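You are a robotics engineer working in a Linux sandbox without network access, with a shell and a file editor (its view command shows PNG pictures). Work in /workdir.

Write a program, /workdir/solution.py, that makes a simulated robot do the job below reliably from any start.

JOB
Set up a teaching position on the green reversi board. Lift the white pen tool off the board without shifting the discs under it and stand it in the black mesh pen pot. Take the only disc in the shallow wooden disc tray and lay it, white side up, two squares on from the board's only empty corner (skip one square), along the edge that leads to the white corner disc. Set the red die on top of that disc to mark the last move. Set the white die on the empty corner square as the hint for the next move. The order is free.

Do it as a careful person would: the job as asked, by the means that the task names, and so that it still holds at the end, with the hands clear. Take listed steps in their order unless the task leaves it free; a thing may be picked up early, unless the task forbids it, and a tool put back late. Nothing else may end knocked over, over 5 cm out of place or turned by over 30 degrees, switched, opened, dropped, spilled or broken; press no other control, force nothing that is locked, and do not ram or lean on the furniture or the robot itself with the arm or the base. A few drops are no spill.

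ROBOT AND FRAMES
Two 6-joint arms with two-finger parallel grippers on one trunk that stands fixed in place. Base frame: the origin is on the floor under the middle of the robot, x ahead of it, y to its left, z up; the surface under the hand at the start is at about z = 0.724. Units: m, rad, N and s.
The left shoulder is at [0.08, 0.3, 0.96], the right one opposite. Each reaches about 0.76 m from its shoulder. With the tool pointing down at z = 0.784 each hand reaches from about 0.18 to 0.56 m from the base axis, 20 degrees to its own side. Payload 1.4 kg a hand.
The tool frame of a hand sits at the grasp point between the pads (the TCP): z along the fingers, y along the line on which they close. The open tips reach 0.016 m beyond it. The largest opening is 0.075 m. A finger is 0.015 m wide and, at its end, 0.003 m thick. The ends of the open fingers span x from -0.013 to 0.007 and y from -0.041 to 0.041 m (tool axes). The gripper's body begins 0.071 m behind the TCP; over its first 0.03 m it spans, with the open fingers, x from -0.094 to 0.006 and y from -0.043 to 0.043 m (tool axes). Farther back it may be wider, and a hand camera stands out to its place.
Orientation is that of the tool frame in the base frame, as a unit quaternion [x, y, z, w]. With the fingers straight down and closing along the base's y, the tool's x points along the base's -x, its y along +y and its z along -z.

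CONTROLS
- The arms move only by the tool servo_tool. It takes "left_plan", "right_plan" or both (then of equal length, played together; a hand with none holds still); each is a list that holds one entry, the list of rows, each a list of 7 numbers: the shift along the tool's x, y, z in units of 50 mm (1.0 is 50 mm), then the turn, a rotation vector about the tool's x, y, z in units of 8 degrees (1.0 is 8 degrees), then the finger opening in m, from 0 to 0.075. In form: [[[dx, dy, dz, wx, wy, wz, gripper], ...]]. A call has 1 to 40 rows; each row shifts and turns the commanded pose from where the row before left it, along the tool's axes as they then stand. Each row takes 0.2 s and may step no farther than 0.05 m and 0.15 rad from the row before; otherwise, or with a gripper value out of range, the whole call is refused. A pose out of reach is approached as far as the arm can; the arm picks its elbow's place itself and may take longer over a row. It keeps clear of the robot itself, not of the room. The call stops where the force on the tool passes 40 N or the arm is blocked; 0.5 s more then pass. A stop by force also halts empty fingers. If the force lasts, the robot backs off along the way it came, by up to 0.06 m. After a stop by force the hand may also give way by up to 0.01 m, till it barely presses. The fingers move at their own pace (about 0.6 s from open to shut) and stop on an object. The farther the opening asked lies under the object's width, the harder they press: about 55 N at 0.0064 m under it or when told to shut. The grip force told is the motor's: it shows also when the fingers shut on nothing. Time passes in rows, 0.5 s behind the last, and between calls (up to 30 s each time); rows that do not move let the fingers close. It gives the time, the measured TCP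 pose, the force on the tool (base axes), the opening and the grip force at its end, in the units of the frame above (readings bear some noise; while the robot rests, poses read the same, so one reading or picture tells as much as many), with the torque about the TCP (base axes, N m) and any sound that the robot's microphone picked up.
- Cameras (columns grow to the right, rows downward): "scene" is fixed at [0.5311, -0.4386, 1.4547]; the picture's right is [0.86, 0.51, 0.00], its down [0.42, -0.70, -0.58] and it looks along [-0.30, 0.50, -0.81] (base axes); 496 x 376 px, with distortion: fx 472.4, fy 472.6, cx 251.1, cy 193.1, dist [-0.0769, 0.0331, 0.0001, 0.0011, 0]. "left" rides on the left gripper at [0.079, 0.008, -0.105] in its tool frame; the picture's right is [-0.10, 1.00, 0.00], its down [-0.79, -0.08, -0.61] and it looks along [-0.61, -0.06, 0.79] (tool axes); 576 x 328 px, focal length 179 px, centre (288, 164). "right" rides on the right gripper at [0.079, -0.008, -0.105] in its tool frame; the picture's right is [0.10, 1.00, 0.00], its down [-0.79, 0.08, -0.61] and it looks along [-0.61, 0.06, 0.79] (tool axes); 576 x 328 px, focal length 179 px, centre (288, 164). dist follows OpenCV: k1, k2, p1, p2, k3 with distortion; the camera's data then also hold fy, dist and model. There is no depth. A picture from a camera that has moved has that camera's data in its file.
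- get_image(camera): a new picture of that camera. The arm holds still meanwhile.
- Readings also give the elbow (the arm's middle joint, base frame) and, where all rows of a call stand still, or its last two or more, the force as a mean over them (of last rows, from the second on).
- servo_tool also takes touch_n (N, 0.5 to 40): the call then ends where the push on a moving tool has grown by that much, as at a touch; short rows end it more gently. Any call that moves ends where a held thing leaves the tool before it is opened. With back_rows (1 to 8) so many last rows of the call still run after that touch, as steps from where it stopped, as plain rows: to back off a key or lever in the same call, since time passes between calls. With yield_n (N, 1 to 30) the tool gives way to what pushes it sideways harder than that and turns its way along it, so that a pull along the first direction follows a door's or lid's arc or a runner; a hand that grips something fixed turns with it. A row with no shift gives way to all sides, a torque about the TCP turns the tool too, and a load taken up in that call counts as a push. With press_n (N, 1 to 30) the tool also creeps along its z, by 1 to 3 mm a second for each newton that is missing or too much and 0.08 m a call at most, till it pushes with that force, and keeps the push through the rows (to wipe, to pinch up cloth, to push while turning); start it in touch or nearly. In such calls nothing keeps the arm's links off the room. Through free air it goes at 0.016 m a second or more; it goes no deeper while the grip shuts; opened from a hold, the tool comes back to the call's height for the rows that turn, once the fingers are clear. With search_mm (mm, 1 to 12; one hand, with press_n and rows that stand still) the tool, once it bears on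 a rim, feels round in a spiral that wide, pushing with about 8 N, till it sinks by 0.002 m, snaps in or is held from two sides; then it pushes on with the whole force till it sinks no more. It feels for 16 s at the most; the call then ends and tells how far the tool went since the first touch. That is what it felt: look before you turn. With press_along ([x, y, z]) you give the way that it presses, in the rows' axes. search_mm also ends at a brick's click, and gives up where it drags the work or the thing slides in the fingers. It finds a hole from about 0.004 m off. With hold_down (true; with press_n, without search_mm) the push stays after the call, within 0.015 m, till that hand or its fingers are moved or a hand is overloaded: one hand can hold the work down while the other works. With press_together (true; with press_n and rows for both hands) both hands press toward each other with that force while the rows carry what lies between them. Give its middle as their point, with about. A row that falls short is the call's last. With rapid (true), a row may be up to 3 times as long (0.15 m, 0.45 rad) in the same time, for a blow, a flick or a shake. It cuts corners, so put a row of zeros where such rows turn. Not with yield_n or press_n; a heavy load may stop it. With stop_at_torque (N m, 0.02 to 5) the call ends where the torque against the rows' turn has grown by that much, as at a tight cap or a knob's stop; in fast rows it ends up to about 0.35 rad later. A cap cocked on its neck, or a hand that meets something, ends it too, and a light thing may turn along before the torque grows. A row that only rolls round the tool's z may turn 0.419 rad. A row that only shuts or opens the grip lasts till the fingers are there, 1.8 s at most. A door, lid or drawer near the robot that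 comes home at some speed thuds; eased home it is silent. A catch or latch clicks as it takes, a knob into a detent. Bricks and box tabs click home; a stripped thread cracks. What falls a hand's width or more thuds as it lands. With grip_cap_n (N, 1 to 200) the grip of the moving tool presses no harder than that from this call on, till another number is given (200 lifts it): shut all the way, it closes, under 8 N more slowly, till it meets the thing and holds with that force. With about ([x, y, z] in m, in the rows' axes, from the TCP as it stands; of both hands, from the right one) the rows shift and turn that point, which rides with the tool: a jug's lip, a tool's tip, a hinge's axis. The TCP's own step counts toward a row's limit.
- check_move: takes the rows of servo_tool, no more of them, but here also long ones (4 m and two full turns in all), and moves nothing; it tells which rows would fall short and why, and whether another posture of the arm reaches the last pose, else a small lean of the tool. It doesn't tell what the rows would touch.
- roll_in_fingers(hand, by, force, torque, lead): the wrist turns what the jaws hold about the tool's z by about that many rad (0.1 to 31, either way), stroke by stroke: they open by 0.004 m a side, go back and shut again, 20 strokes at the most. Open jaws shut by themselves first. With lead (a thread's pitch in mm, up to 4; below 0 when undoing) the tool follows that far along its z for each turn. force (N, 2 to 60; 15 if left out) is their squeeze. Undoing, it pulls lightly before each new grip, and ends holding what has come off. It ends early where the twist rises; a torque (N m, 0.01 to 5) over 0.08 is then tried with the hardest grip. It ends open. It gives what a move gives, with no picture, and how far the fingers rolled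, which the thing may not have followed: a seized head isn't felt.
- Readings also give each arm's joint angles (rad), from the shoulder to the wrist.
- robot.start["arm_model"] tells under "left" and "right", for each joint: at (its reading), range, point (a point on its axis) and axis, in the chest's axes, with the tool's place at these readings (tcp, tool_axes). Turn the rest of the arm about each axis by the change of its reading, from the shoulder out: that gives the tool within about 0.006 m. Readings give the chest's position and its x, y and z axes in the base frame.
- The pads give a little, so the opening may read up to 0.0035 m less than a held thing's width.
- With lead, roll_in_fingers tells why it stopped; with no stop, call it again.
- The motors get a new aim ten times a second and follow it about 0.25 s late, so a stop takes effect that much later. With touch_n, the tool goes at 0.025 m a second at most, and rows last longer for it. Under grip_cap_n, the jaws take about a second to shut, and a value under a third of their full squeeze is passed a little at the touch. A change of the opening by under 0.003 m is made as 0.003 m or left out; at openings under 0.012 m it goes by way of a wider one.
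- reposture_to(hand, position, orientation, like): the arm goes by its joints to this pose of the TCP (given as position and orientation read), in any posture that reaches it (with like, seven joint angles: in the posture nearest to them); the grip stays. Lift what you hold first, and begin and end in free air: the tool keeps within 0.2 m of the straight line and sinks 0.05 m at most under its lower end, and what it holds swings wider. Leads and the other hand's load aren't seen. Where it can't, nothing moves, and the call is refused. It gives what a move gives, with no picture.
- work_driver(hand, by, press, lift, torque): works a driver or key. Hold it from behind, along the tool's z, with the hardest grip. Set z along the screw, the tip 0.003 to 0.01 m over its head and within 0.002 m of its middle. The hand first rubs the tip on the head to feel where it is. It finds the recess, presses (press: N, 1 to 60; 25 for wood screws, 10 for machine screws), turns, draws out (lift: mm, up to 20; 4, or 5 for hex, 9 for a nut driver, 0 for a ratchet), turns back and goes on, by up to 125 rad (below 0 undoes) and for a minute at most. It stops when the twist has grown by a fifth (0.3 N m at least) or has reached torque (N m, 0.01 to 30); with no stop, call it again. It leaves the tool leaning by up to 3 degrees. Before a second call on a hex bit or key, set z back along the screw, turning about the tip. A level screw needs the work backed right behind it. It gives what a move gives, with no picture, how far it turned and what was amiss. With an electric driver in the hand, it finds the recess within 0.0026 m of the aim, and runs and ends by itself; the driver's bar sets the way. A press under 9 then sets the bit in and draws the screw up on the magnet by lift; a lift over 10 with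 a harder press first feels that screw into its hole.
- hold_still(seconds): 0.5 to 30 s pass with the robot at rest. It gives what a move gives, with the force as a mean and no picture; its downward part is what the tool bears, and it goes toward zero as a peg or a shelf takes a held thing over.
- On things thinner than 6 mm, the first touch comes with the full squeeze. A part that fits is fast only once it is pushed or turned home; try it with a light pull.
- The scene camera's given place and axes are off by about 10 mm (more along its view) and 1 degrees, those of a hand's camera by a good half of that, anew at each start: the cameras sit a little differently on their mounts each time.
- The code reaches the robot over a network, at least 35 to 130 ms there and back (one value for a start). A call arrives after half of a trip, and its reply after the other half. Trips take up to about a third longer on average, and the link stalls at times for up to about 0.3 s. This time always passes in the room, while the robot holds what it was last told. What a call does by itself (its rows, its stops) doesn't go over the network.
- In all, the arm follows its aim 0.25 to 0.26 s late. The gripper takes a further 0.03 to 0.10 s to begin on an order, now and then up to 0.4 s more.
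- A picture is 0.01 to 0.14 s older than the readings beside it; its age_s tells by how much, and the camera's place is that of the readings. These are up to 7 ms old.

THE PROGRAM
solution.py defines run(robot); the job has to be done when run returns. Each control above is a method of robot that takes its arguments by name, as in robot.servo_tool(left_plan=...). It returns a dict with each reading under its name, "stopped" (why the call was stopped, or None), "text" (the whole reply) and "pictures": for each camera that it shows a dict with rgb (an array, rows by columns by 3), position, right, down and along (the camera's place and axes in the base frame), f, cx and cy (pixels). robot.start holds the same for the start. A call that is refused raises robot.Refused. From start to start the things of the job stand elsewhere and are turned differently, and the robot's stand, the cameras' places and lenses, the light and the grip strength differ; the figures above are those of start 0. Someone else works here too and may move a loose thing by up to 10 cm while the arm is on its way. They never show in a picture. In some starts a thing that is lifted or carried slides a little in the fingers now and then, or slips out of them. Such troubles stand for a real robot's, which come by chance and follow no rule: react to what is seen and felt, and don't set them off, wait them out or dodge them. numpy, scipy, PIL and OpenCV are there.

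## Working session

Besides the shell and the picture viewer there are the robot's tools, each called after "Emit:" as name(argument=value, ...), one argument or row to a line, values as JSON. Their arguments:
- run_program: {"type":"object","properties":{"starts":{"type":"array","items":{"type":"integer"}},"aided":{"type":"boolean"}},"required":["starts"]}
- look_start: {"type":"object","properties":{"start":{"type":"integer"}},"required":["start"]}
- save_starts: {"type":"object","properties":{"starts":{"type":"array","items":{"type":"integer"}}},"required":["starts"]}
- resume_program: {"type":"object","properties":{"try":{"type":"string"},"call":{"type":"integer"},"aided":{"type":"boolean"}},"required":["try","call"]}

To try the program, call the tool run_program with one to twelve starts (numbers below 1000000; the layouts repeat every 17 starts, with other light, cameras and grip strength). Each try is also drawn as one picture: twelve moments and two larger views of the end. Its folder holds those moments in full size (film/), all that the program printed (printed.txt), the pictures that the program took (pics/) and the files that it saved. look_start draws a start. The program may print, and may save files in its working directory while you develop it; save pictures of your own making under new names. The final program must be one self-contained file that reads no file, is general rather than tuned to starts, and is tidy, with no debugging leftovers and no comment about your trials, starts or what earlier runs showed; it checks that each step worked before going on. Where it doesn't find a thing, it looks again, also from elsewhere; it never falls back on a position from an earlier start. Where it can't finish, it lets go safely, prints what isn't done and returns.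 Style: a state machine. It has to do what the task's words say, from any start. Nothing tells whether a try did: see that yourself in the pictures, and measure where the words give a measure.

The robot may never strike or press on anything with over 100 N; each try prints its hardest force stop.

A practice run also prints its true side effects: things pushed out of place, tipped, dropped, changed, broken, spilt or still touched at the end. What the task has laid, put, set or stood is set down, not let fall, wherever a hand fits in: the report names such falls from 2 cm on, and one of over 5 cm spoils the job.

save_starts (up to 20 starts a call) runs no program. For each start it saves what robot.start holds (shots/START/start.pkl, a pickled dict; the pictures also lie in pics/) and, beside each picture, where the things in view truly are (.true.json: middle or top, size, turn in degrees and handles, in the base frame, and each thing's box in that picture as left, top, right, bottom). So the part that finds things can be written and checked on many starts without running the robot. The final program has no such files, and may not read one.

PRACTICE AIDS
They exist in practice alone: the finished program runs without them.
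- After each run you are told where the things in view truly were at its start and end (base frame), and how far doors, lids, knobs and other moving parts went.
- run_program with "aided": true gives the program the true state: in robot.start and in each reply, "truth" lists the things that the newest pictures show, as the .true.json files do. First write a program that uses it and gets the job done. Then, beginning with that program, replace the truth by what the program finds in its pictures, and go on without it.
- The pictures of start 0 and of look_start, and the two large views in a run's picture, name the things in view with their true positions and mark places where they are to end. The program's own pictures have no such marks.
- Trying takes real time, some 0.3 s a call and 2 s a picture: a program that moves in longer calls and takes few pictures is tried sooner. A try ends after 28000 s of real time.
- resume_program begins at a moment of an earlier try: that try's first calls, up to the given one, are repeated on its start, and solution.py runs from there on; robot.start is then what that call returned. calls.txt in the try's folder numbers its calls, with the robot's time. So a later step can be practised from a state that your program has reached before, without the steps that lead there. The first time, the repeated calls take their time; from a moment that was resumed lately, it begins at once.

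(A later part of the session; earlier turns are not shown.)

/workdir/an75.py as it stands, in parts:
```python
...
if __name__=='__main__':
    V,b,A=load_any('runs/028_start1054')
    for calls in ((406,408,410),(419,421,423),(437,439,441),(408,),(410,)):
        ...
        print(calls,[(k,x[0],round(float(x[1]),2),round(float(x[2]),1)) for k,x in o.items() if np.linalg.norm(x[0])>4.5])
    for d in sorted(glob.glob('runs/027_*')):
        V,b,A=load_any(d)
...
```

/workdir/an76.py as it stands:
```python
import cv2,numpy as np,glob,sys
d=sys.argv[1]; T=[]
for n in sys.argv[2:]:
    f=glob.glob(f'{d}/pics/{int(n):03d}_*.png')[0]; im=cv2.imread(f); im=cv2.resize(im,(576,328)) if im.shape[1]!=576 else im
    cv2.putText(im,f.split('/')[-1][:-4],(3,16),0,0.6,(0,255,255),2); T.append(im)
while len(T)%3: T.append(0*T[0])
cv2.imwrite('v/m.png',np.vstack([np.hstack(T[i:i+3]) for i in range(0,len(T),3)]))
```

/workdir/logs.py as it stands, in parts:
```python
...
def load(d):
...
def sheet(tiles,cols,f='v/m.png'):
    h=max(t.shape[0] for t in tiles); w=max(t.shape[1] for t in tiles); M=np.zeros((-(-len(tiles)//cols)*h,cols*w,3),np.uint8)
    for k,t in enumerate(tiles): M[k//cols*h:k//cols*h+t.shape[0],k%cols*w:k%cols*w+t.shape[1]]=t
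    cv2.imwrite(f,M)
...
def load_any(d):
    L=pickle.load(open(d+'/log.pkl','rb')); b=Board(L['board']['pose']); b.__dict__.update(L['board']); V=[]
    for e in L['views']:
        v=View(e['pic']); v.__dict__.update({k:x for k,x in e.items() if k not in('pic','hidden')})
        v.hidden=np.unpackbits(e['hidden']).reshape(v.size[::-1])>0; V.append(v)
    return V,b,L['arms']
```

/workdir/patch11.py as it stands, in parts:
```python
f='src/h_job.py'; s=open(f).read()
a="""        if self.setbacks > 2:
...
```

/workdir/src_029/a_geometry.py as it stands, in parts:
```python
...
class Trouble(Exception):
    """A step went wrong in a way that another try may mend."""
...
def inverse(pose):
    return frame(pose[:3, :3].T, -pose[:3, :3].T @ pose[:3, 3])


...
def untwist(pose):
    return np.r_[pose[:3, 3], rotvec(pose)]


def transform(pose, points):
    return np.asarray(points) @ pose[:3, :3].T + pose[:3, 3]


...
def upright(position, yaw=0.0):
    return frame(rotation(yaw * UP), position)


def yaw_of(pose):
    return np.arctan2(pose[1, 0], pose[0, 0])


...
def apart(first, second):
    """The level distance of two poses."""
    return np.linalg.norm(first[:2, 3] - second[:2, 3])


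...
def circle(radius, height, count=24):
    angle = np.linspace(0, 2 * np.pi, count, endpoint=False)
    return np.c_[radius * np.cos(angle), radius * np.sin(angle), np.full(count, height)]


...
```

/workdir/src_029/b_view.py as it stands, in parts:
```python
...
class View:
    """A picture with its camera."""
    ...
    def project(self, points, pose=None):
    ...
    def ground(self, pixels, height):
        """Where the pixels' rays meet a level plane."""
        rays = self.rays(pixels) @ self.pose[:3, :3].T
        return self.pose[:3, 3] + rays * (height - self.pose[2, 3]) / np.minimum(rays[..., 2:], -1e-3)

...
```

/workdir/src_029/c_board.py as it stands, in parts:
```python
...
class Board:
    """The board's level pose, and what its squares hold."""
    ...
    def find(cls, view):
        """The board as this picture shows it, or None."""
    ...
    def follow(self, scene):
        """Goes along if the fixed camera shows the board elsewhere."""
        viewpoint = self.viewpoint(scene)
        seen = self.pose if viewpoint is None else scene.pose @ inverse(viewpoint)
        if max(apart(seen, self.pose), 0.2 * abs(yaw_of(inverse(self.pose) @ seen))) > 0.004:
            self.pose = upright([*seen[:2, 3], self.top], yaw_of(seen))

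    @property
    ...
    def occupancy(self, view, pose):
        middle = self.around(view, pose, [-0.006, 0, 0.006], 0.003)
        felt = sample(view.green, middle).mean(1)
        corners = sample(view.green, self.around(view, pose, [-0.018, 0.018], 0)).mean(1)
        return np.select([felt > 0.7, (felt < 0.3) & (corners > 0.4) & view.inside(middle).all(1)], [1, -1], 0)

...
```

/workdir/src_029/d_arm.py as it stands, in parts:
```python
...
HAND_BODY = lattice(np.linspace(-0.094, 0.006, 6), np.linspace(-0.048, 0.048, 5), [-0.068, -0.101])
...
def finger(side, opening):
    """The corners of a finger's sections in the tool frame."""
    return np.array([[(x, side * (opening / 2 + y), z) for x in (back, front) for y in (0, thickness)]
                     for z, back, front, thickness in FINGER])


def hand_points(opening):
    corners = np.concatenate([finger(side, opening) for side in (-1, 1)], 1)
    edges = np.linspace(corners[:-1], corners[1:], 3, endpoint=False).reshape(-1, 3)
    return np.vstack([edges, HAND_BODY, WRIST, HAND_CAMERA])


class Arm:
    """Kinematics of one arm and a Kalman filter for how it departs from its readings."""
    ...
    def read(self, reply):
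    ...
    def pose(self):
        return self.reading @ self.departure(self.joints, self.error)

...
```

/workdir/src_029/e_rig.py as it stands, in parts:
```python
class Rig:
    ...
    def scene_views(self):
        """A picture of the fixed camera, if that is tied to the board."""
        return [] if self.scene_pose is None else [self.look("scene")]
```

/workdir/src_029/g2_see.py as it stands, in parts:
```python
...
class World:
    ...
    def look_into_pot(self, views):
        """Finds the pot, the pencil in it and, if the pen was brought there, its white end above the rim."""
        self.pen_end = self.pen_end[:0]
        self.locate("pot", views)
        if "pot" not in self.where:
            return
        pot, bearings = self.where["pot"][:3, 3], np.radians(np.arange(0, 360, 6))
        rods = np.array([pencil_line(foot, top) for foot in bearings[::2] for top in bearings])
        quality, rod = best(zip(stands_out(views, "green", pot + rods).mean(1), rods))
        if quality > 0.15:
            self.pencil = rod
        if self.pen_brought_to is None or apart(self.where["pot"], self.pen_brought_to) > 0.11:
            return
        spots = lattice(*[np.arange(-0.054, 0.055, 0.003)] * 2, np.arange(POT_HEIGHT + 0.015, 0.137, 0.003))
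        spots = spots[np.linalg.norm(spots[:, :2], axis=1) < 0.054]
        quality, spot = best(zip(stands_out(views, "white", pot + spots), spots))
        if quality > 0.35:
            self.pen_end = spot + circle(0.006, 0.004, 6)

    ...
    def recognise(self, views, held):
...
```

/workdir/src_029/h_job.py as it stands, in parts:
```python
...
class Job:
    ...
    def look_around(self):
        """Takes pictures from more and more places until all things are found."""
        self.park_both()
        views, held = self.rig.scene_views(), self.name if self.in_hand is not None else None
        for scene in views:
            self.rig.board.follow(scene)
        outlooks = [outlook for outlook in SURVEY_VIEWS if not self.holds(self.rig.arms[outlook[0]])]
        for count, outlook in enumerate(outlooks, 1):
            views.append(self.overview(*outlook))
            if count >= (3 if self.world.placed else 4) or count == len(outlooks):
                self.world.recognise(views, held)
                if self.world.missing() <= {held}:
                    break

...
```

View /workdir/v/m.png

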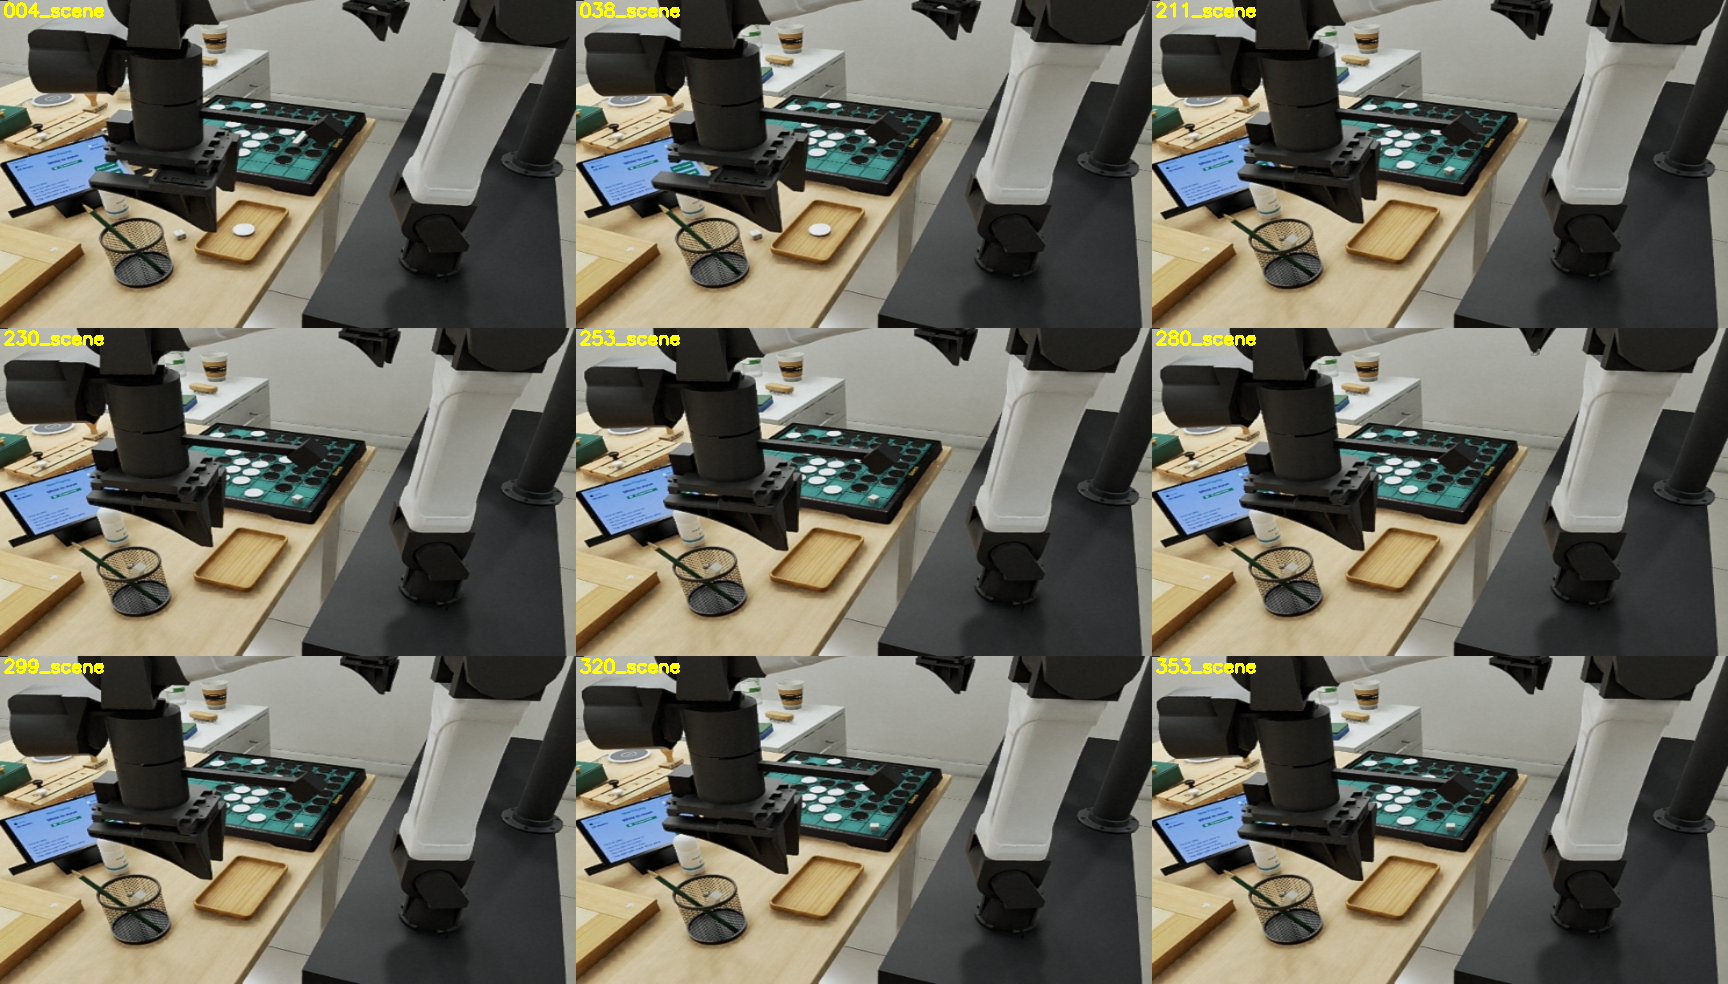

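```bash
cd /workdir && ls runs/029_start2002/pics | grep png | tr '\n' ' '
```

```text
000_left.png 000_right.png 000_scene.png 004_scene.png 006_right.png 009_right.png 012_right.png 015_right.png 018_right.png 020_right.png 024_left.png 027_left.png 030_left.png 033_left.png 036_left.png 038_scene.png 040_left.png 043_left.png 045_left.png 049_right.png 053_right.png 055_right.png 067_right.png 069_right.png 071_right.png 082_scene.png 084_left.png 086_left.png 089_left.png 093_right.png 098_left.png 101_left.png 110_left.png 112_left.png 120_scene.png 122_left.png 124_left.png 126_left.png 130_left.png 133_scene.png 135_left.png 137_left.png 139_left.png 143_left.png 145_left.png 154_scene.png 156_left.png 158_left.png 160_left.png 165_right.png 167_right.png 192_scene.png 193_left.png 207_scene.png 209_left.png 211_left.png 213_left.png 218_left.png 220_left.png 230_left.png 232_left.png 239_scene.png 241_left.png 243_left.png 245_left.png 
```

```bash
cd /workdir && python3 an76.py runs/029_start2002 130 133 143 145 154 192 193 207 209 218 220 239
```

```text
(no output)
```

View /workdir/v/m.png

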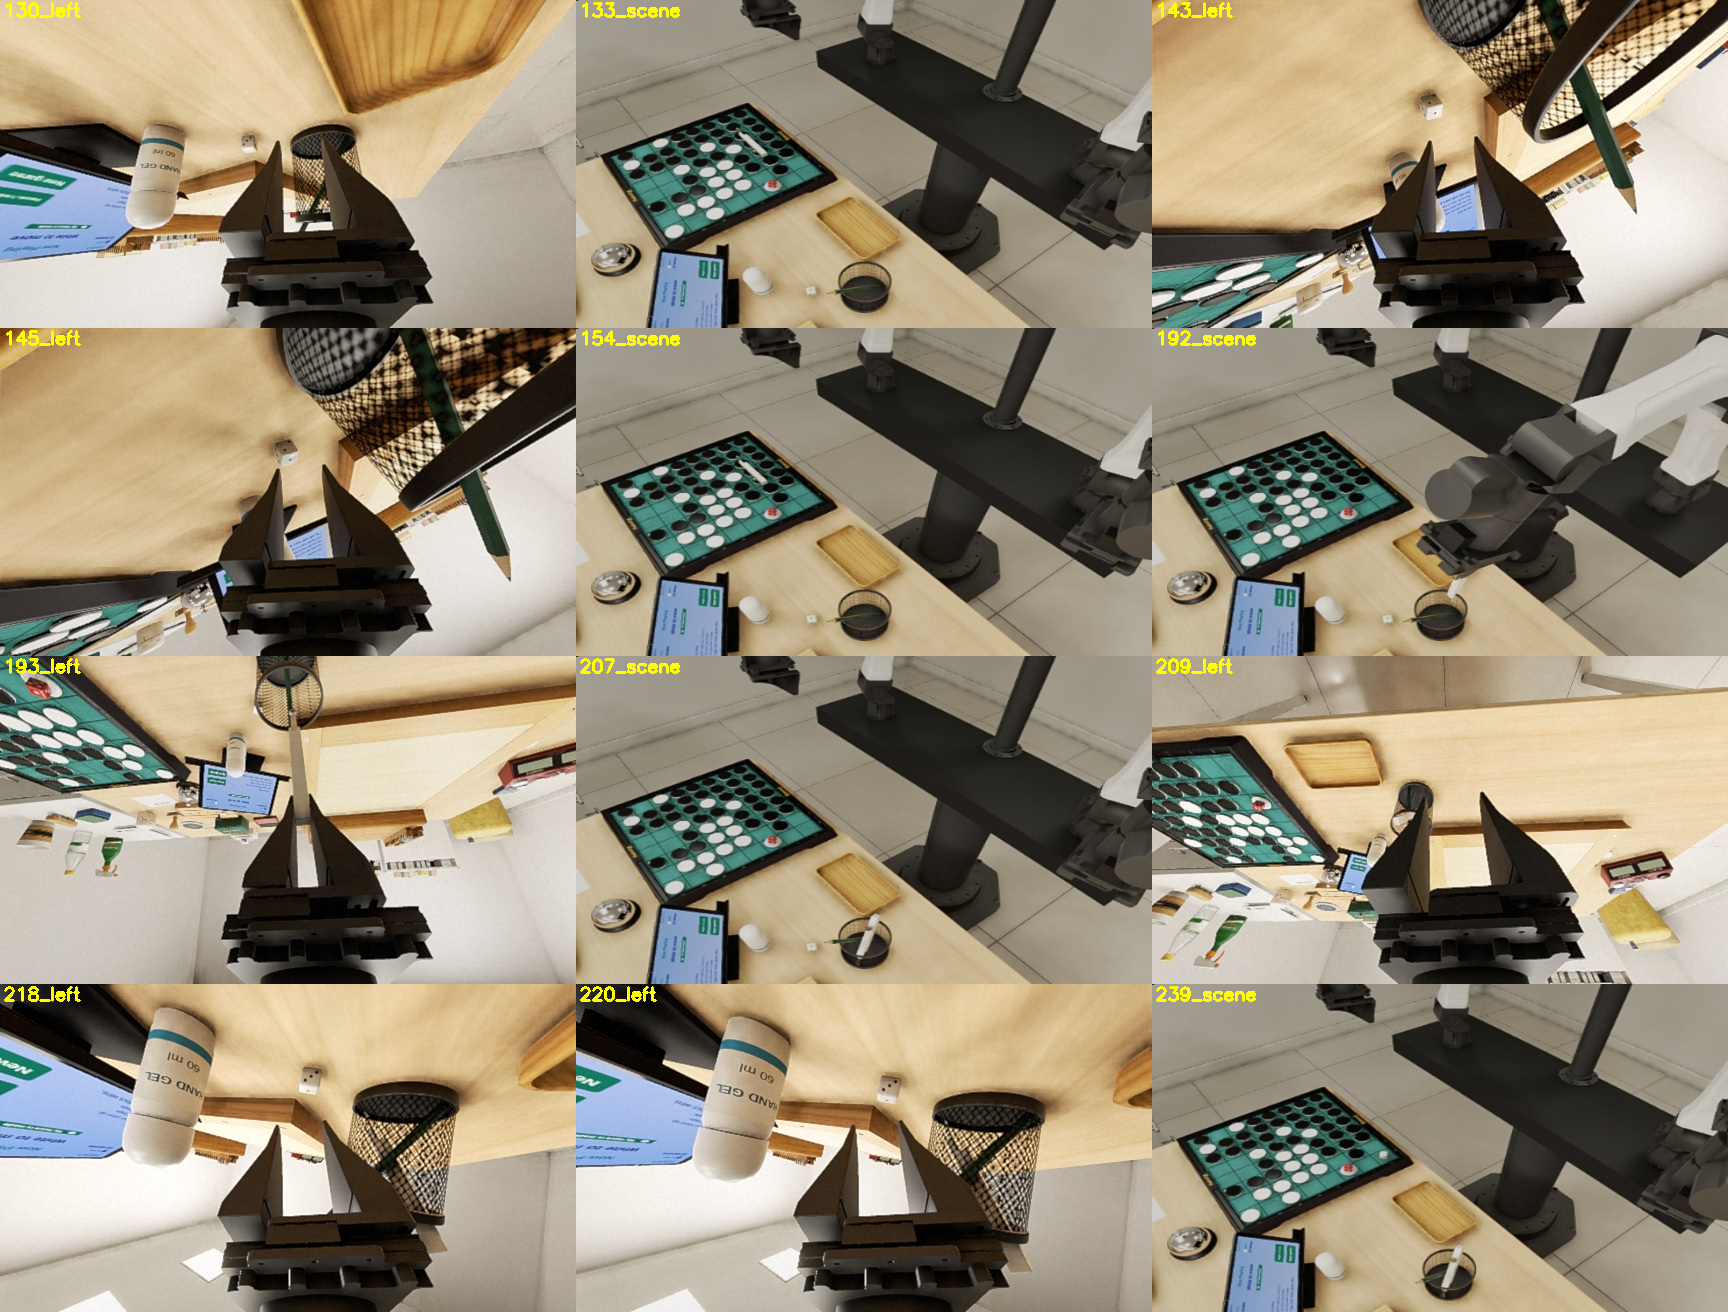

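```bash
cd /workdir && cat > an78.py <<'E'
from logs import *
import json
from scipy.optimize import least_squares
def pic(f):
    p=json.load(open(f[:-4]+'.json')); p['rgb']=cv2.imread(f)[...,::-1].copy(); return p
d='runs/029_start2002/pics/'
s=pickle.load(open('shots/13/start.pkl','rb')); arm=Arm('left',s)
T=[]
for n in (143,145,218,220):
    v=View(pic(d+'%03d_left.png'%n)); tool=v.pose@inverse(arm.mount)
    print(n,'tool',tool[:3,3]*1e3,'z axis',tool[:3,2]*100,'y axis',tool[:3,1]*100,'x axis',tool[:3,0]*100)
    P=transform(tool,hand_points(0.032)); r=np.linalg.norm(P[:,:2]-[0.53,0.24],axis=1)-0.039; h=P[:,2]-0.724-0.097
    g=np.hypot(np.maximum(r,0),np.maximum(h,0)); k=g.argmin(); print('   gap',g[k]*1e3,'r',r[k]*1e3,'h',h[k]*1e3,hand_points(0.032)[k]*1e3)
    im=cv2.resize(v.rgb[...,::-1].astype(np.uint8),None,fx=1.5,fy=1.5)
    for c in (circle(0.035,0.724,48),circle(0.039,0.821,48)):
        cv2.polylines(im,[np.int32(v.project(c+[0.53,0.24,0])*1.5)],True,(0,0,255),1)
    for sec in (HAND_BODY,):
        for p in v.project(transform(tool,sec))*1.5: cv2.circle(im,tuple(np.int32(p)),2,(0,255,0),-1)
    for side in (-1,1):
        for p in v.project(transform(tool,finger(side,0.032).reshape(-1,3)))*1.5: cv2.circle(im,tuple(np.int32(p)),2,(0,255,255),-1)
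    T.append(im)
sheet(T,2)
E
python3 an78.py; sed -n 183,200p runs/029_start2002/calls.txt | tr '\n' ';'
```

```text
143 tool [593.8 175.3 786.9] z axis [ 48.9  29.8 -82. ] y axis [14.8 89.8 41.4] x axis [-85.9  32.4 -39.5]
   gap 24.590078454221786 r 22.396545636720166 h 10.152177201324525 [  7.   34.3 -40. ]
145 tool [592.8 178.9 768. ] z axis [ 47.7  30.8 -82.3] y axis [12.8 90.2 41.2] x axis [-86.9  30.2 -39.1]
   gap 15.276518785904969 r 14.645571531837632 h 4.345027125569473 [  7.  40. -53.]
218 tool [593.8 174.4 781.7] z axis [ 43.   61.5 -66.1] y axis [-90.   34.5 -26.5] x axis [ -6.5 -70.9 -70.2]
   gap 14.96669779778552 r 12.960921354307875 h 7.4844211945670205 [-42.   34.3 -40. ]
220 tool [597.8 176.9 772.9] z axis [ 44.2  61.  -65.8] y axis [-89.5  35.4 -27.3] x axis [ -6.7 -70.9 -70.2]
   gap 11.634474140019599 r 11.634474140019599 h -1.7083612382232938 [-42.   34.3 -40. ]
183 351.1 s servo_tool;184 352.0 s servo_tool;185 352.1 s get_image;186 353.5 s servo_tool;187 353.6 s get_image;188 355.0 s servo_tool;189 356.4 s servo_tool;190 357.5 s servo_tool;191 359.4 s servo_tool;192 360.4 s servo_tool;193 362.5 s servo_tool;194 363.7 s servo_tool;195 369.2 s servo_tool;196 369.3 s get_image;197 370.9 s servo_tool;198 370.9 s get_image;199 372.4 s servo_tool;200 373.5 s servo_tool;
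```

View /workdir/v/m.png

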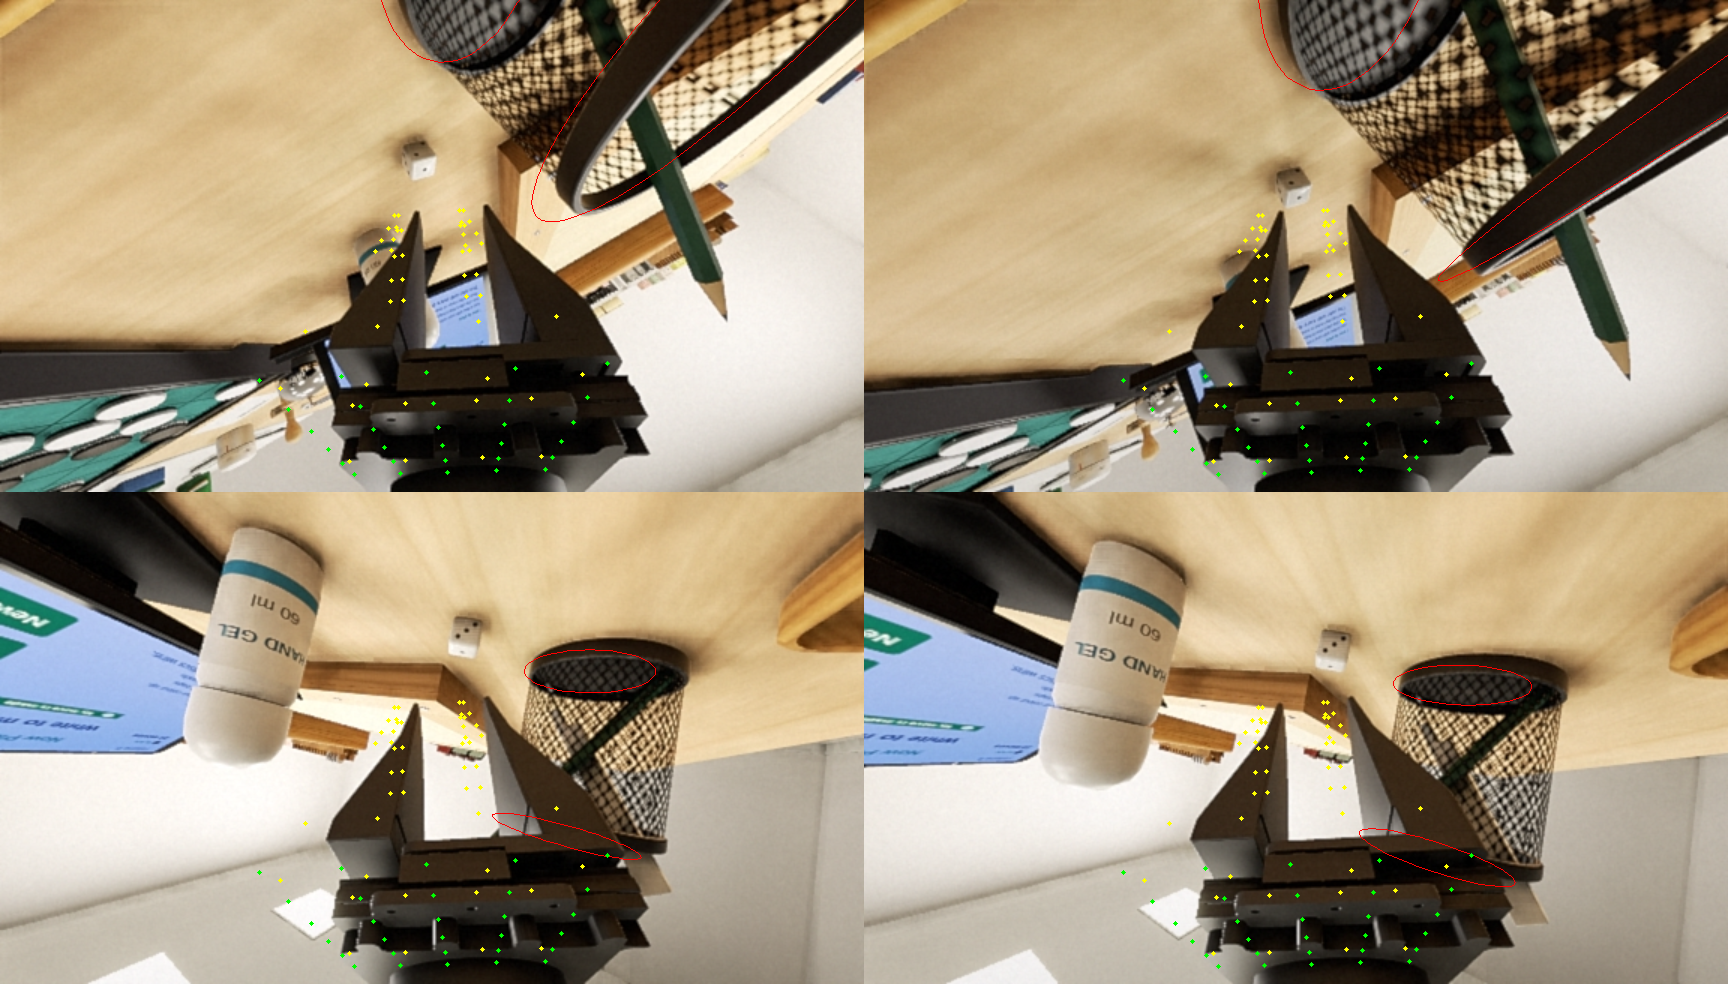

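```bash
cd /workdir && cat > patch12.py <<'E'
def sub(f,a,b):
    s=open(f).read(); assert s.count(a)==1,(f,a); open(f,'w').write(s.replace(a,b))
sub('src/c_board.py','''        """Goes along if the fixed camera shows the board elsewhere."""
        viewpoint = self.viewpoint(scene)
        seen = self.pose if viewpoint is None else scene.pose @ inverse(viewpoint)
        if max(apart(seen, self.pose), 0.2 * abs(yaw_of(inverse(self.pose) @ seen))) > 0.004:
            self.pose = upright([*seen[:2, 3], self.top], yaw_of(seen))
''','''        """Goes along if the fixed camera shows the board's squares elsewhere, and tells whether it does."""
        viewpoint = self.viewpoint(scene)
        if viewpoint is None:
            return False
        cells = self.CELLS[self.occupancy(scene, viewpoint) != 0]
        seen = scene.ground(scene.project(cells, viewpoint), self.top)
        moved = np.linalg.norm(seen - transform(self.pose, cells), axis=1).mean() > 0.006
        if moved:
            yaw = np.angle(np.vdot((cells - cells.mean(0)) @ [1, 1j, 0], seen @ [1, 1j, 0]))
            self.pose = upright(seen.mean(0), yaw) @ upright(-cells.mean(0))
        return moved
''')
sub('src/h_job.py','''        views, held = self.rig.scene_views(), self.name if self.in_hand is not None else None
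        for scene in views:
            self.rig.board.follow(scene)
''','''        scenes, views, held = self.rig.scene_views(), [], self.name if self.in_hand is not None else None
''')
sub('src/h_job.py','''                self.world.recognise(views, held)
''','''                if not any(view.fitted for view in views) and any(map(self.rig.board.follow, scenes)):
                    raise Trouble("the board has moved")
                self.world.recognise(scenes + views, held)
''')
sub('src/g2_see.py','spot + circle(0.006, 0.004, 6)','spot + circle(0.012, 0.01, 8)')
E
python3 patch12.py && ./build.sh final && cat > an77.py <<'E'
from logs import *
import json
def pic(f):
    p=json.load(open(f[:-4]+'.json')); p['rgb']=cv2.imread(f)[...,::-1].copy(); return p
V,b0,A=load_any('runs/028_start1054')
for d in sorted(glob.glob('runs/029_*')+glob.glob('runs/027_*')):
    F=sorted(glob.glob(d+'/pics/*_scene.png'))[1:]
    v0=View(pic(F[0])); b=Board.find(v0)
    if b is None: print(d,'no board'); continue
    b.votes=b0.votes; old=[];new=[]
    for f in F[1:]:
        v=View(pic(f)); v.pose=v0.pose; vp=b.viewpoint(v)
        if vp is None: old.append(np.nan); new.append(np.nan); continue
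        old.append(1e3*apart(v.pose@inverse(vp),b.pose))
        cells=b.CELLS[b.occupancy(v,vp)!=0]; seen=v.ground(v.project(cells,vp),b.top)
        new.append(1e3*np.linalg.norm(seen-transform(b.pose,cells),axis=1).mean())
    true=b.pose; b.pose=true@upright([0.03,-0.04,0],0.1); v=View(pic(F[1])); v.pose=v0.pose; r=b.follow(v)
    print(d[5:],'none',int(np.isnan(old).sum()),'old max %.1f new max %.1f'%(np.nanmax(old+[0]),np.nanmax(new+[0])),r,untwist(inverse(true)@b.pose)[[0,1,2,5]]*[1e3,1e3,1e3,57.3])
E
python3 an77.py
```

```text
027_start1040 none 0 old max 0.0 new max 0.0 True [-0. -0.  0.  0.]
027_start1041 none 0 old max 0.1 new max 0.1 True [-0. -0.  0. -0.]
027_start1042 none 0 old max 0.1 new max 0.0 True [ 0.  0. -0.  0.]
027_start1043 none 0 old max 0.2 new max 0.2 True [ 0. -0. -0. -0.]
027_start1044 none 0 old max 0.1 new max 0.1 True [ 0. -0. -0. -0.]
027_start1045 none 0 old max 0.1 new max 0.0 True [ 0. -0. -0.  0.]
027_start1046 none 0 old max 0.1 new max 0.1 True [0. 0. 0. 0.]
027_start1047 none 0 old max 0.2 new max 0.1 True [-0. -0.  0. -0.]
027_start1048 none 0 old max 0.1 new max 0.0 True [ 0.  0.  0. -0.]
027_start1049 none 0 old max 0.1 new max 0.0 True [-0.  0. -0. -0.]
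027_start1050 none 0 old max 0.1 new max 0.1 True [-0. -0.  0. -0.]
027_start1051 none 0 old max 0.1 new max 0.1 True [ 0.  0.  0. -0.]
029_start2001 none 0 old max 0.1 new max 0.1 True [-0. -0.  0.  0.]
029_start2002 none 0 old max 0.2 new max 0.1 True [-0.  0. -0. -0.]
029_start2003 none 0 old max 0.1 new max 0.1 True [ 0. -0. -0. -0.]
029_start2004 none 0 old max 0.0 new max 0.0 True [ 0. -0.  0. -0.]
029_start2005 none 0 old max 0.4 new max 0.2 True [-0.  0.  0. -0.]
029_start2006 none 6 old max 23.5 new max 30.2 True [-0.1  0.   0.  -0.1]
029_start2007 none 0 old max 0.1 new max 0.0 True [-0. -0.  0. -0.]
029_start2008 none 0 old max 0.2 new max 0.0 True [ 0. -0.  0. -0.]
029_start2009 none 0 old max 0.2 new max 0.1 True [ 0.  0. -0.  0.]
029_start2010 none 0 old max 0.3 new max 0.3 True [ 0.1  0.  -0.  -0. ]
029_start2011 none 0 old max 0.1 new max 0.1 True [-0. -0. -0. -0.]
029_start2012 none 0 old max 0.2 new max 0.1 True [-0.1 -0.  -0.  -0. ]
```

```bash
cd /workdir; ls; wc -l src/*.py solution.py; cat build.sh
```

```text
__pycache__
an1.py
an10.py
an11.py
an12.py
an13.py
an14.py
an15.py
an16.py
an17.py
an18.py
an19.py
an2.py
an20.py
an21.py
an22.py
an23.py
an24.py
an25.py
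an26.py
an27.py
an28.py
an29.py
an3.py
an30.py
an31.py
an32.py
an33.py
an34.py
an35.py
an36.py
an37.py
an38.py
an39.py
an4.py
an40.py
an41.py
an42.py
an43.py
an44.py
an45.py
an46.py
an47.py
an48.py
an49.py
an5.py
an50.py
an51.py
an52.py
an53.py
an54.py
an55.py
an56.py
an57.py
an58.py
an59.py
an6.py
an60.py
an61.py
an62.py
an63.py
an64.py
an65.py
an66.py
an67.py
an68.py
an69.py
an7.py
an70.py
an71.py
an72.py
an73.py
an74.py
an75.py
an76.py
an77.py
an78.py
an8.py
an9.py
bad_disc.pkl
bad_pen.pkl
bad_red.pkl
bad_white.pkl
build.sh
cal.pkl
core.py
core_024.py
dev.py
exp2.py
exp3.py
exp4.py
exp5.py
exp_base.py
fake.py
fallback_013.py
fallback_029.py
faults.py
kin.py
logs.py
mkworlds.py
mont.py
patch1.py
patch10.py
patch11.py
patch12.py
patch2.py
patch3.py
patch4.py
patch5.py
patch6.py
patch7.py
patch8.py
patch9.py
pics
rep.pkl
runs
s1.txt
s2.txt
s3.txt
s4.txt
shots
solution.py
src
src_016
src_024
src_029
start0
stress.py
tab.py
v
vis.py
world_stub.py
worlds.pkl
   133 src/a_geometry.py
   118 src/b_view.py
   229 src/c_board.py
   251 src/d_arm.py
    80 src/e_rig.py
    63 src/f_things.py
   226 src/g1_room.py
   246 src/g2_see.py
   349 src/h_job.py
  1695 solution.py
  3390 total
#!/bin/bash
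cd /workdir
cat src/*.py > core.py
case $1 in
 dev) (cat core.py; echo "STATES='find_board calibrate survey approach pick place hand_over insert recover put_back give_up finish slide'.split(); FAULT='$2'"; cat dev.py faults.py) > solution.py;;
 final) cp core.py solution.py;;
esac
python3 -m py_compile solution.py
```

```bash
cd /workdir; cat src/c_board.py; cat an77.py
```

```text
# ---------------------------------------------------------------- the board

class BoardMatch:
    """Finds a camera's pose in the board's frame: first by the green area, then by the grid lines."""

    def __init__(self, view, guess, empty):
        self.view, self.guess = view, guess
        y, x = np.meshgrid(*[(np.arange(256) - 127.5) * 0.002] * 2, indexing="ij")
        i, j = (np.clip(np.floor(a / SQUARE + 4).astype(int), 0, 7) for a in (x, y))
        chance = np.where(np.hypot(x - (i - 3.5) * SQUARE, y - (j - 3.5) * SQUARE) < 0.018,
                          0.47 + 0.45 * empty[8 * i + j], 0.9)
        self.chance = np.where(np.maximum(abs(x), abs(y)) > 4 * SQUARE + 0.002, 0, chance).astype(np.float32)
        pixels = lattice(np.arange(2, view.size[0], 4), np.arange(2, view.size[1], 4))
        self.rays = view.rays(pixels).astype(np.float32)
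        near = np.flatnonzero(abs(self.hits([guess])[0]).max(1) < 0.27)
        near = near[::1 + len(near) // 3000]
        self.rays, self.green = self.rays[near], view.green[pixels[near, 1], pixels[near, 0]]

    def hits(self, poses):
        poses = np.asarray(poses, np.float32)
        rays = self.rays @ poses[:, :3, :3].transpose(0, 2, 1)
        return poses[:, None, :2, 3] + rays[..., :2] * poses[:, None, 2:3, 3] / np.maximum(-rays[..., 2:], 1e-3)

    def score(self, poses, softness):
        chance = sample(blur(self.chance, softness), np.clip(self.hits(poses) / 0.002 + 127.5, -9, 300))
        return np.log(chance + 0.03) @ self.green + np.log(1 - 0.7 * chance) @ (1 - self.green)

    def search(self, cover):
        """Cross-entropy search round the guess, then the grid fit that agrees best with the green area."""
        def poses(trials):
            moves = np.tile(np.eye(4), (len(trials), 1, 1))
            moves[:, :3, :3], moves[:, :3, 3] = Rotation.from_rotvec(trials[:, 3:]).as_matrix(), trials[:, :3]
            return self.guess @ moves

        if self.green.sum() < 30:
            return None
        random, mean, weight = np.random.default_rng(0), np.zeros(6), np.linalg.inv(cover)
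        for stage in range(14):
            trials = random.multivariate_normal(mean, cover, 300 if stage else 900)
            score = self.score(poses(trials), max(1, 8 - 0.7 * stage)) - 2 * (trials @ weight * trials).sum(1)
            elite = trials[np.argsort(-score)[:30]]
            cover = 0.8 * (elite - mean).T @ (elite - mean) / len(elite) + 0.15 * cover
            mean = elite.mean(0)
        fit = self.refine(poses(mean[None])[0])
        if fit is None:
            return None
        options = [shifted(fit[0], [i * SQUARE, j * SQUARE, 0]) for i in (0, -1, 1) for j in (0, -1, 1)]
        choice = np.argmax(self.score(options, 1))
        return self.refine(options[choice]) if choice else fit

    def line_marks(self, pose, reach):
        """Points of the grid, the lines' normals in the picture, and where the lines are seen."""
        view = self.view
        spots = lattice(np.arange(-4, 5), (np.arange(-4, 4)[:, None] + np.linspace(0.12, 0.88, 6)).ravel(), [0])
        points = np.r_[spots, spots[:, [1, 0, 2]]] * SQUARE
        along = np.repeat([[0.0, 1, 0], [1, 0, 0]], len(spots), 0)
        pixels = view.project(points, pose)
        tangent = view.project(points + 0.002 * along, pose) - pixels
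        normal = tangent[:, ::-1] * [1, -1] / (np.linalg.norm(tangent, axis=1)[:, None] + 1e-9)
        per_mm = abs(((view.project(points + 0.001 * along[:, [1, 0, 2]], pose) - pixels) * normal).sum(1))
        use = view.inside(pixels, 3) & (per_mm > 0.3)
        points, pixels, tangent, normal = points[use], pixels[use], tangent[use], normal[use]
        offsets = np.arange(-reach - 0.5, reach + 0.51, 0.5)
        middle = pixels[:, None] + offsets[:, None] * normal[:, None]
        side = (np.clip(2 * per_mm[use], 1.6, 4)[:, None] * normal)[:, None]

        def strip(image, places):
            return sum(sample(image, places + k * tangent[:, None]) for k in (-1, 0, 1)) / 3

        light = np.log(blur(view.rgb[..., 1] + view.rgb[..., 2], 0.5) + 20)
        left, line, right = (strip(light, middle + k * side) for k in (-1, 0, 1))
        ridge = (left + right) / 2 - line
        on_felt = np.minimum(strip(view.green, middle - side), strip(view.green, middle + side)) > 0.8
        score = np.where(on_felt & (np.minimum(left, right) - line > ridge / 2), ridge, 0)[:, 1:-1]
        crest = score.argmax(1) + 1
        before, peak, after = (ridge[np.arange(len(crest)), crest + k] for k in (-1, 0, 1))
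        good = (score.max(1) > 0.05) & (peak >= before) & (peak >= after)
        offset = offsets[crest] + 0.25 * (before - after) / np.minimum(before - 2 * peak + after, -1e-6)
        return points[good], normal[good], (pixels + offset[:, None] * normal)[good]

    def refine(self, start):
        """The pose that fits the grid lines and its information matrix, or None."""
        pose, prior = start, np.diag([1 / 0.02 ** 2] * 3 + [1 / 0.08 ** 2] * 3)
        for reach in (5, 3, 2, 1.5):
            points, normal, seen = self.line_marks(pose, reach)
            if len(points) < 20:
                return None
            for stage in range(4):
                miss, rates = jacobian(
                    lambda d: ((self.view.project(points, pose @ twist(d)) - seen) * normal).sum(1), 6)
                weight = 1 / (1 + (miss / max(0.3, reach * 0.6 ** stage / 3)) ** 2) / 0.3 ** 2
                information = rates.T @ (rates * weight[:, None]) + prior
                pose = pose @ twist(-np.linalg.solve(
                    information, rates.T @ (weight * miss) + prior @ untwist(inverse(start) @ pose)))
        return (pose, information) if np.mean(abs(miss) < 0.6) > 0.85 else None


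class Board:
    """The board's level pose, and what its squares hold."""

    CELLS = (lattice(range(8), range(8), [3.5]) - 3.5) * SQUARE

    def __init__(self, pose):
        self.pose = pose
        self.top = pose[2, 3]
        self.table = self.top - BOARD_HEIGHT
        self.votes, self.lights = [np.zeros(64)], [[] for _ in self.CELLS]

    @classmethod
    def find(cls, view):
        """The board as this picture shows it, or None."""
        step, height = 0.004, TABLE_GUESS + BOARD_HEIGHT
        plane = lattice(np.arange(250) * step, np.arange(-175, 175) * step, [height])
        green = sample(view.green - 0.15, view.project(plane)).reshape(250, 350)
        window, options = lattice(range(-62, 63), range(-62, 63), [0]) * step, []
        for yaw in np.radians(np.arange(-45, 45, 3)):
            square = abs(window @ rotation(yaw * UP)).max(1) < 4 * SQUARE
            match = cv2.filter2D(green, -1, square.reshape(125, 125).astype(np.float32),
                                 borderType=cv2.BORDER_CONSTANT)
            options.append((match.max(), upright(plane[match.argmax()], yaw)))
        guess = inverse(best(options)[1]) @ view.pose
        rates = jacobian(lambda d: untwist(inverse(guess) @ twist(d) @ guess), 6)[1]
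        spread = np.array([0.008, 0.008, 0.02, 0.02, 0.02, 0.04])
        fit = BoardMatch(view, guess, np.zeros(64)).search(rates * spread ** 2 @ rates.T)
        if fit is None:
            return None
        seen = view.pose @ inverse(fit[0])
        board = cls(upright(seen[:3, 3], yaw_of(seen)))
        view.pose = board.pose @ fit[0]
        return board

    def viewpoint(self, view):
        """The camera's pose in the board's frame by a search of the whole picture, or None."""
        view = copy.copy(view)
        found = Board.find(view)
        pose = found and inverse(found.pose) @ view.pose
        return pose if found and (self.occupancy(view, pose) * self.empty < 0).sum() < 5 else None

    def follow(self, scene):
        """Goes along if the fixed camera shows the board's squares elsewhere, and tells whether it does."""
        viewpoint = self.viewpoint(scene)
        if viewpoint is None:
            return False
        cells = self.CELLS[self.occupancy(scene, viewpoint) != 0]
        seen = scene.ground(scene.project(cells, viewpoint), self.top)
        moved = np.linalg.norm(seen - transform(self.pose, cells), axis=1).mean() > 0.006
        if moved:
            yaw = np.angle(np.vdot((cells - cells.mean(0)) @ [1, 1j, 0], seen @ [1, 1j, 0]))
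            self.pose = upright(seen.mean(0), yaw) @ upright(-cells.mean(0))
        return moved

    @property
    def empty(self):
        """For each square: 1 if it is empty, -1 if it holds a disc, 0 if that isn't known."""
        return np.sign(np.sum(self.votes[-8:], 0))

    def around(self, view, pose, offsets, height):
        return view.project(self.CELLS[:, None] + lattice(offsets, offsets, [height]), pose)

    def occupancy(self, view, pose):
        middle = self.around(view, pose, [-0.006, 0, 0.006], 0.003)
        felt = sample(view.green, middle).mean(1)
        corners = sample(view.green, self.around(view, pose, [-0.018, 0.018], 0)).mean(1)
        return np.select([felt > 0.7, (felt < 0.3) & (corners > 0.4) & view.inside(middle).all(1)], [1, -1], 0)

    def match(self, view, cover):
        """The camera's pose by the grid and its information matrix, or None."""
        matcher = BoardMatch(view, inverse(self.pose) @ view.pose, self.empty)
        sure = np.sqrt(np.diag(cover)[:3].sum()) < 0.004
        fit = (sure and matcher.refine(matcher.guess)) or matcher.search(2 * cover)
        if fit is None:
            return None
        agreement = self.occupancy(view, fit[0]) * self.empty
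        if (agreement < 0).sum() > 1 + 0.08 * (agreement > 0).sum():
            return None
        return self.pose @ fit[0], fit[1]

    def note(self, view):
        pose = inverse(self.pose) @ view.pose
        faces = self.around(view, pose, [-0.009, 0, 0.009], DISC_HEIGHT)
        self.votes.append(self.occupancy(view, pose) * ~sample(np.float32(view.hidden), faces).any(1))
        for cell in np.flatnonzero(self.votes[-1] < 0):
            self.lights[cell].append(np.sort(sample(view.rgb[..., 1], faces[cell]))[2])

    @property
    def light(self):
        """How bright the disc on each square looks in most pictures; NaN where none was seen."""
        return np.array([np.median(values) if values else np.nan for values in self.lights])

    def white_in(self, views):
        """The colour that the white discs have in these pictures."""
        faces = (self.CELLS[self.empty < 0][:, None] + circle(0.007, DISC_HEIGHT, 6)).reshape(-1, 3)
        colours = np.vstack([sample(view.rgb, view.project(transform(self.pose, faces))) for view in views])
        colours = colours[colours.min(1) > 0.85 * np.percentile(colours.min(1), 95)]
        return np.median(colours[colours.max(1) <= np.percentile(colours.max(1), 50)], 0)

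    def table_beside(self, views):
        """Points on the bare table: of the strips beside the board, the one that looks most like wood."""
        def warmth(points):
            seen = [sample(np.float32(~view.hidden), view.project(points)) for view in views]
            warm = [sample(view.rgb, view.project(points)) @ [1, 0, -1] for view in views]
            return np.mean(np.sum(np.multiply(seen, warm), 0) / np.maximum(np.sum(seen, 0), 1))

        strip = lattice(np.arange(-0.16, 0.17, 0.008), BOARD_HALF + np.arange(0.02, 0.22, 0.008), [-BOARD_HEIGHT])
        strips = [transform(self.pose @ upright([0, 0, 0], quarter * np.pi / 2), strip) for quarter in range(4)]
        return max(strips, key=warmth)

    def solid(self):
        return transform(self.pose, box([BOARD_HALF] * 2, BOARD_HEIGHT + BOARD_RIM) - BOARD_HEIGHT * UP)

    def discs(self, white_only=False):
        """The discs as convex sets of points."""
        chosen = self.empty <= 0
        if white_only:
            chosen &= ~(self.light < 0.75 * np.nanpercentile(self.light, 90))
        return [transform(self.pose, cell + DISC) for cell in self.CELLS[chosen]]

    def targets(self):
        """The only empty corner and the square two on toward the white corner, or None."""
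        corners = [corner for corner in (0, 7, 56, 63) if self.empty[corner] > 0]
        if len(corners) != 1:
            return None
        light, corner = self.light, corners[0]
        dark, bright = sorted([corner ^ 7, corner ^ 56], key=lambda other: light[other])
        if not light[bright] - light[dark] > 60:
            return None
        return corner, corner + (bright - corner) * 2 // 7


from logs import *
import json
def pic(f):
    p=json.load(open(f[:-4]+'.json')); p['rgb']=cv2.imread(f)[...,::-1].copy(); return p
V,b0,A=load_any('runs/028_start1054')
for d in sorted(glob.glob('runs/029_*')+glob.glob('runs/027_*')):
    F=sorted(glob.glob(d+'/pics/*_scene.png'))[1:]
    v0=View(pic(F[0])); b=Board.find(v0)
    if b is None: print(d,'no board'); continue
    b.votes=b0.votes; old=[];new=[]
    for f in F[1:]:
        v=View(pic(f)); v.pose=v0.pose; vp=b.viewpoint(v)
        if vp is None: old.append(np.nan); new.append(np.nan); continue
        old.append(1e3*apart(v.pose@inverse(vp),b.pose))
        cells=b.CELLS[b.occupancy(v,vp)!=0]; seen=v.ground(v.project(cells,vp),b.top)
        new.append(1e3*np.linalg.norm(seen-transform(b.pose,cells),axis=1).mean())
    true=b.pose; b.pose=true@upright([0.03,-0.04,0],0.1); v=View(pic(F[1])); v.pose=v0.pose; r=b.follow(v)
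    print(d[5:],'none',int(np.isnan(old).sum()),'old max %.1f new max %.1f'%(np.nanmax(old+[0]),np.nanmax(new+[0])),r,untwist(inverse(true)@b.pose)[[0,1,2,5]]*[1e3,1e3,1e3,57.3])
```

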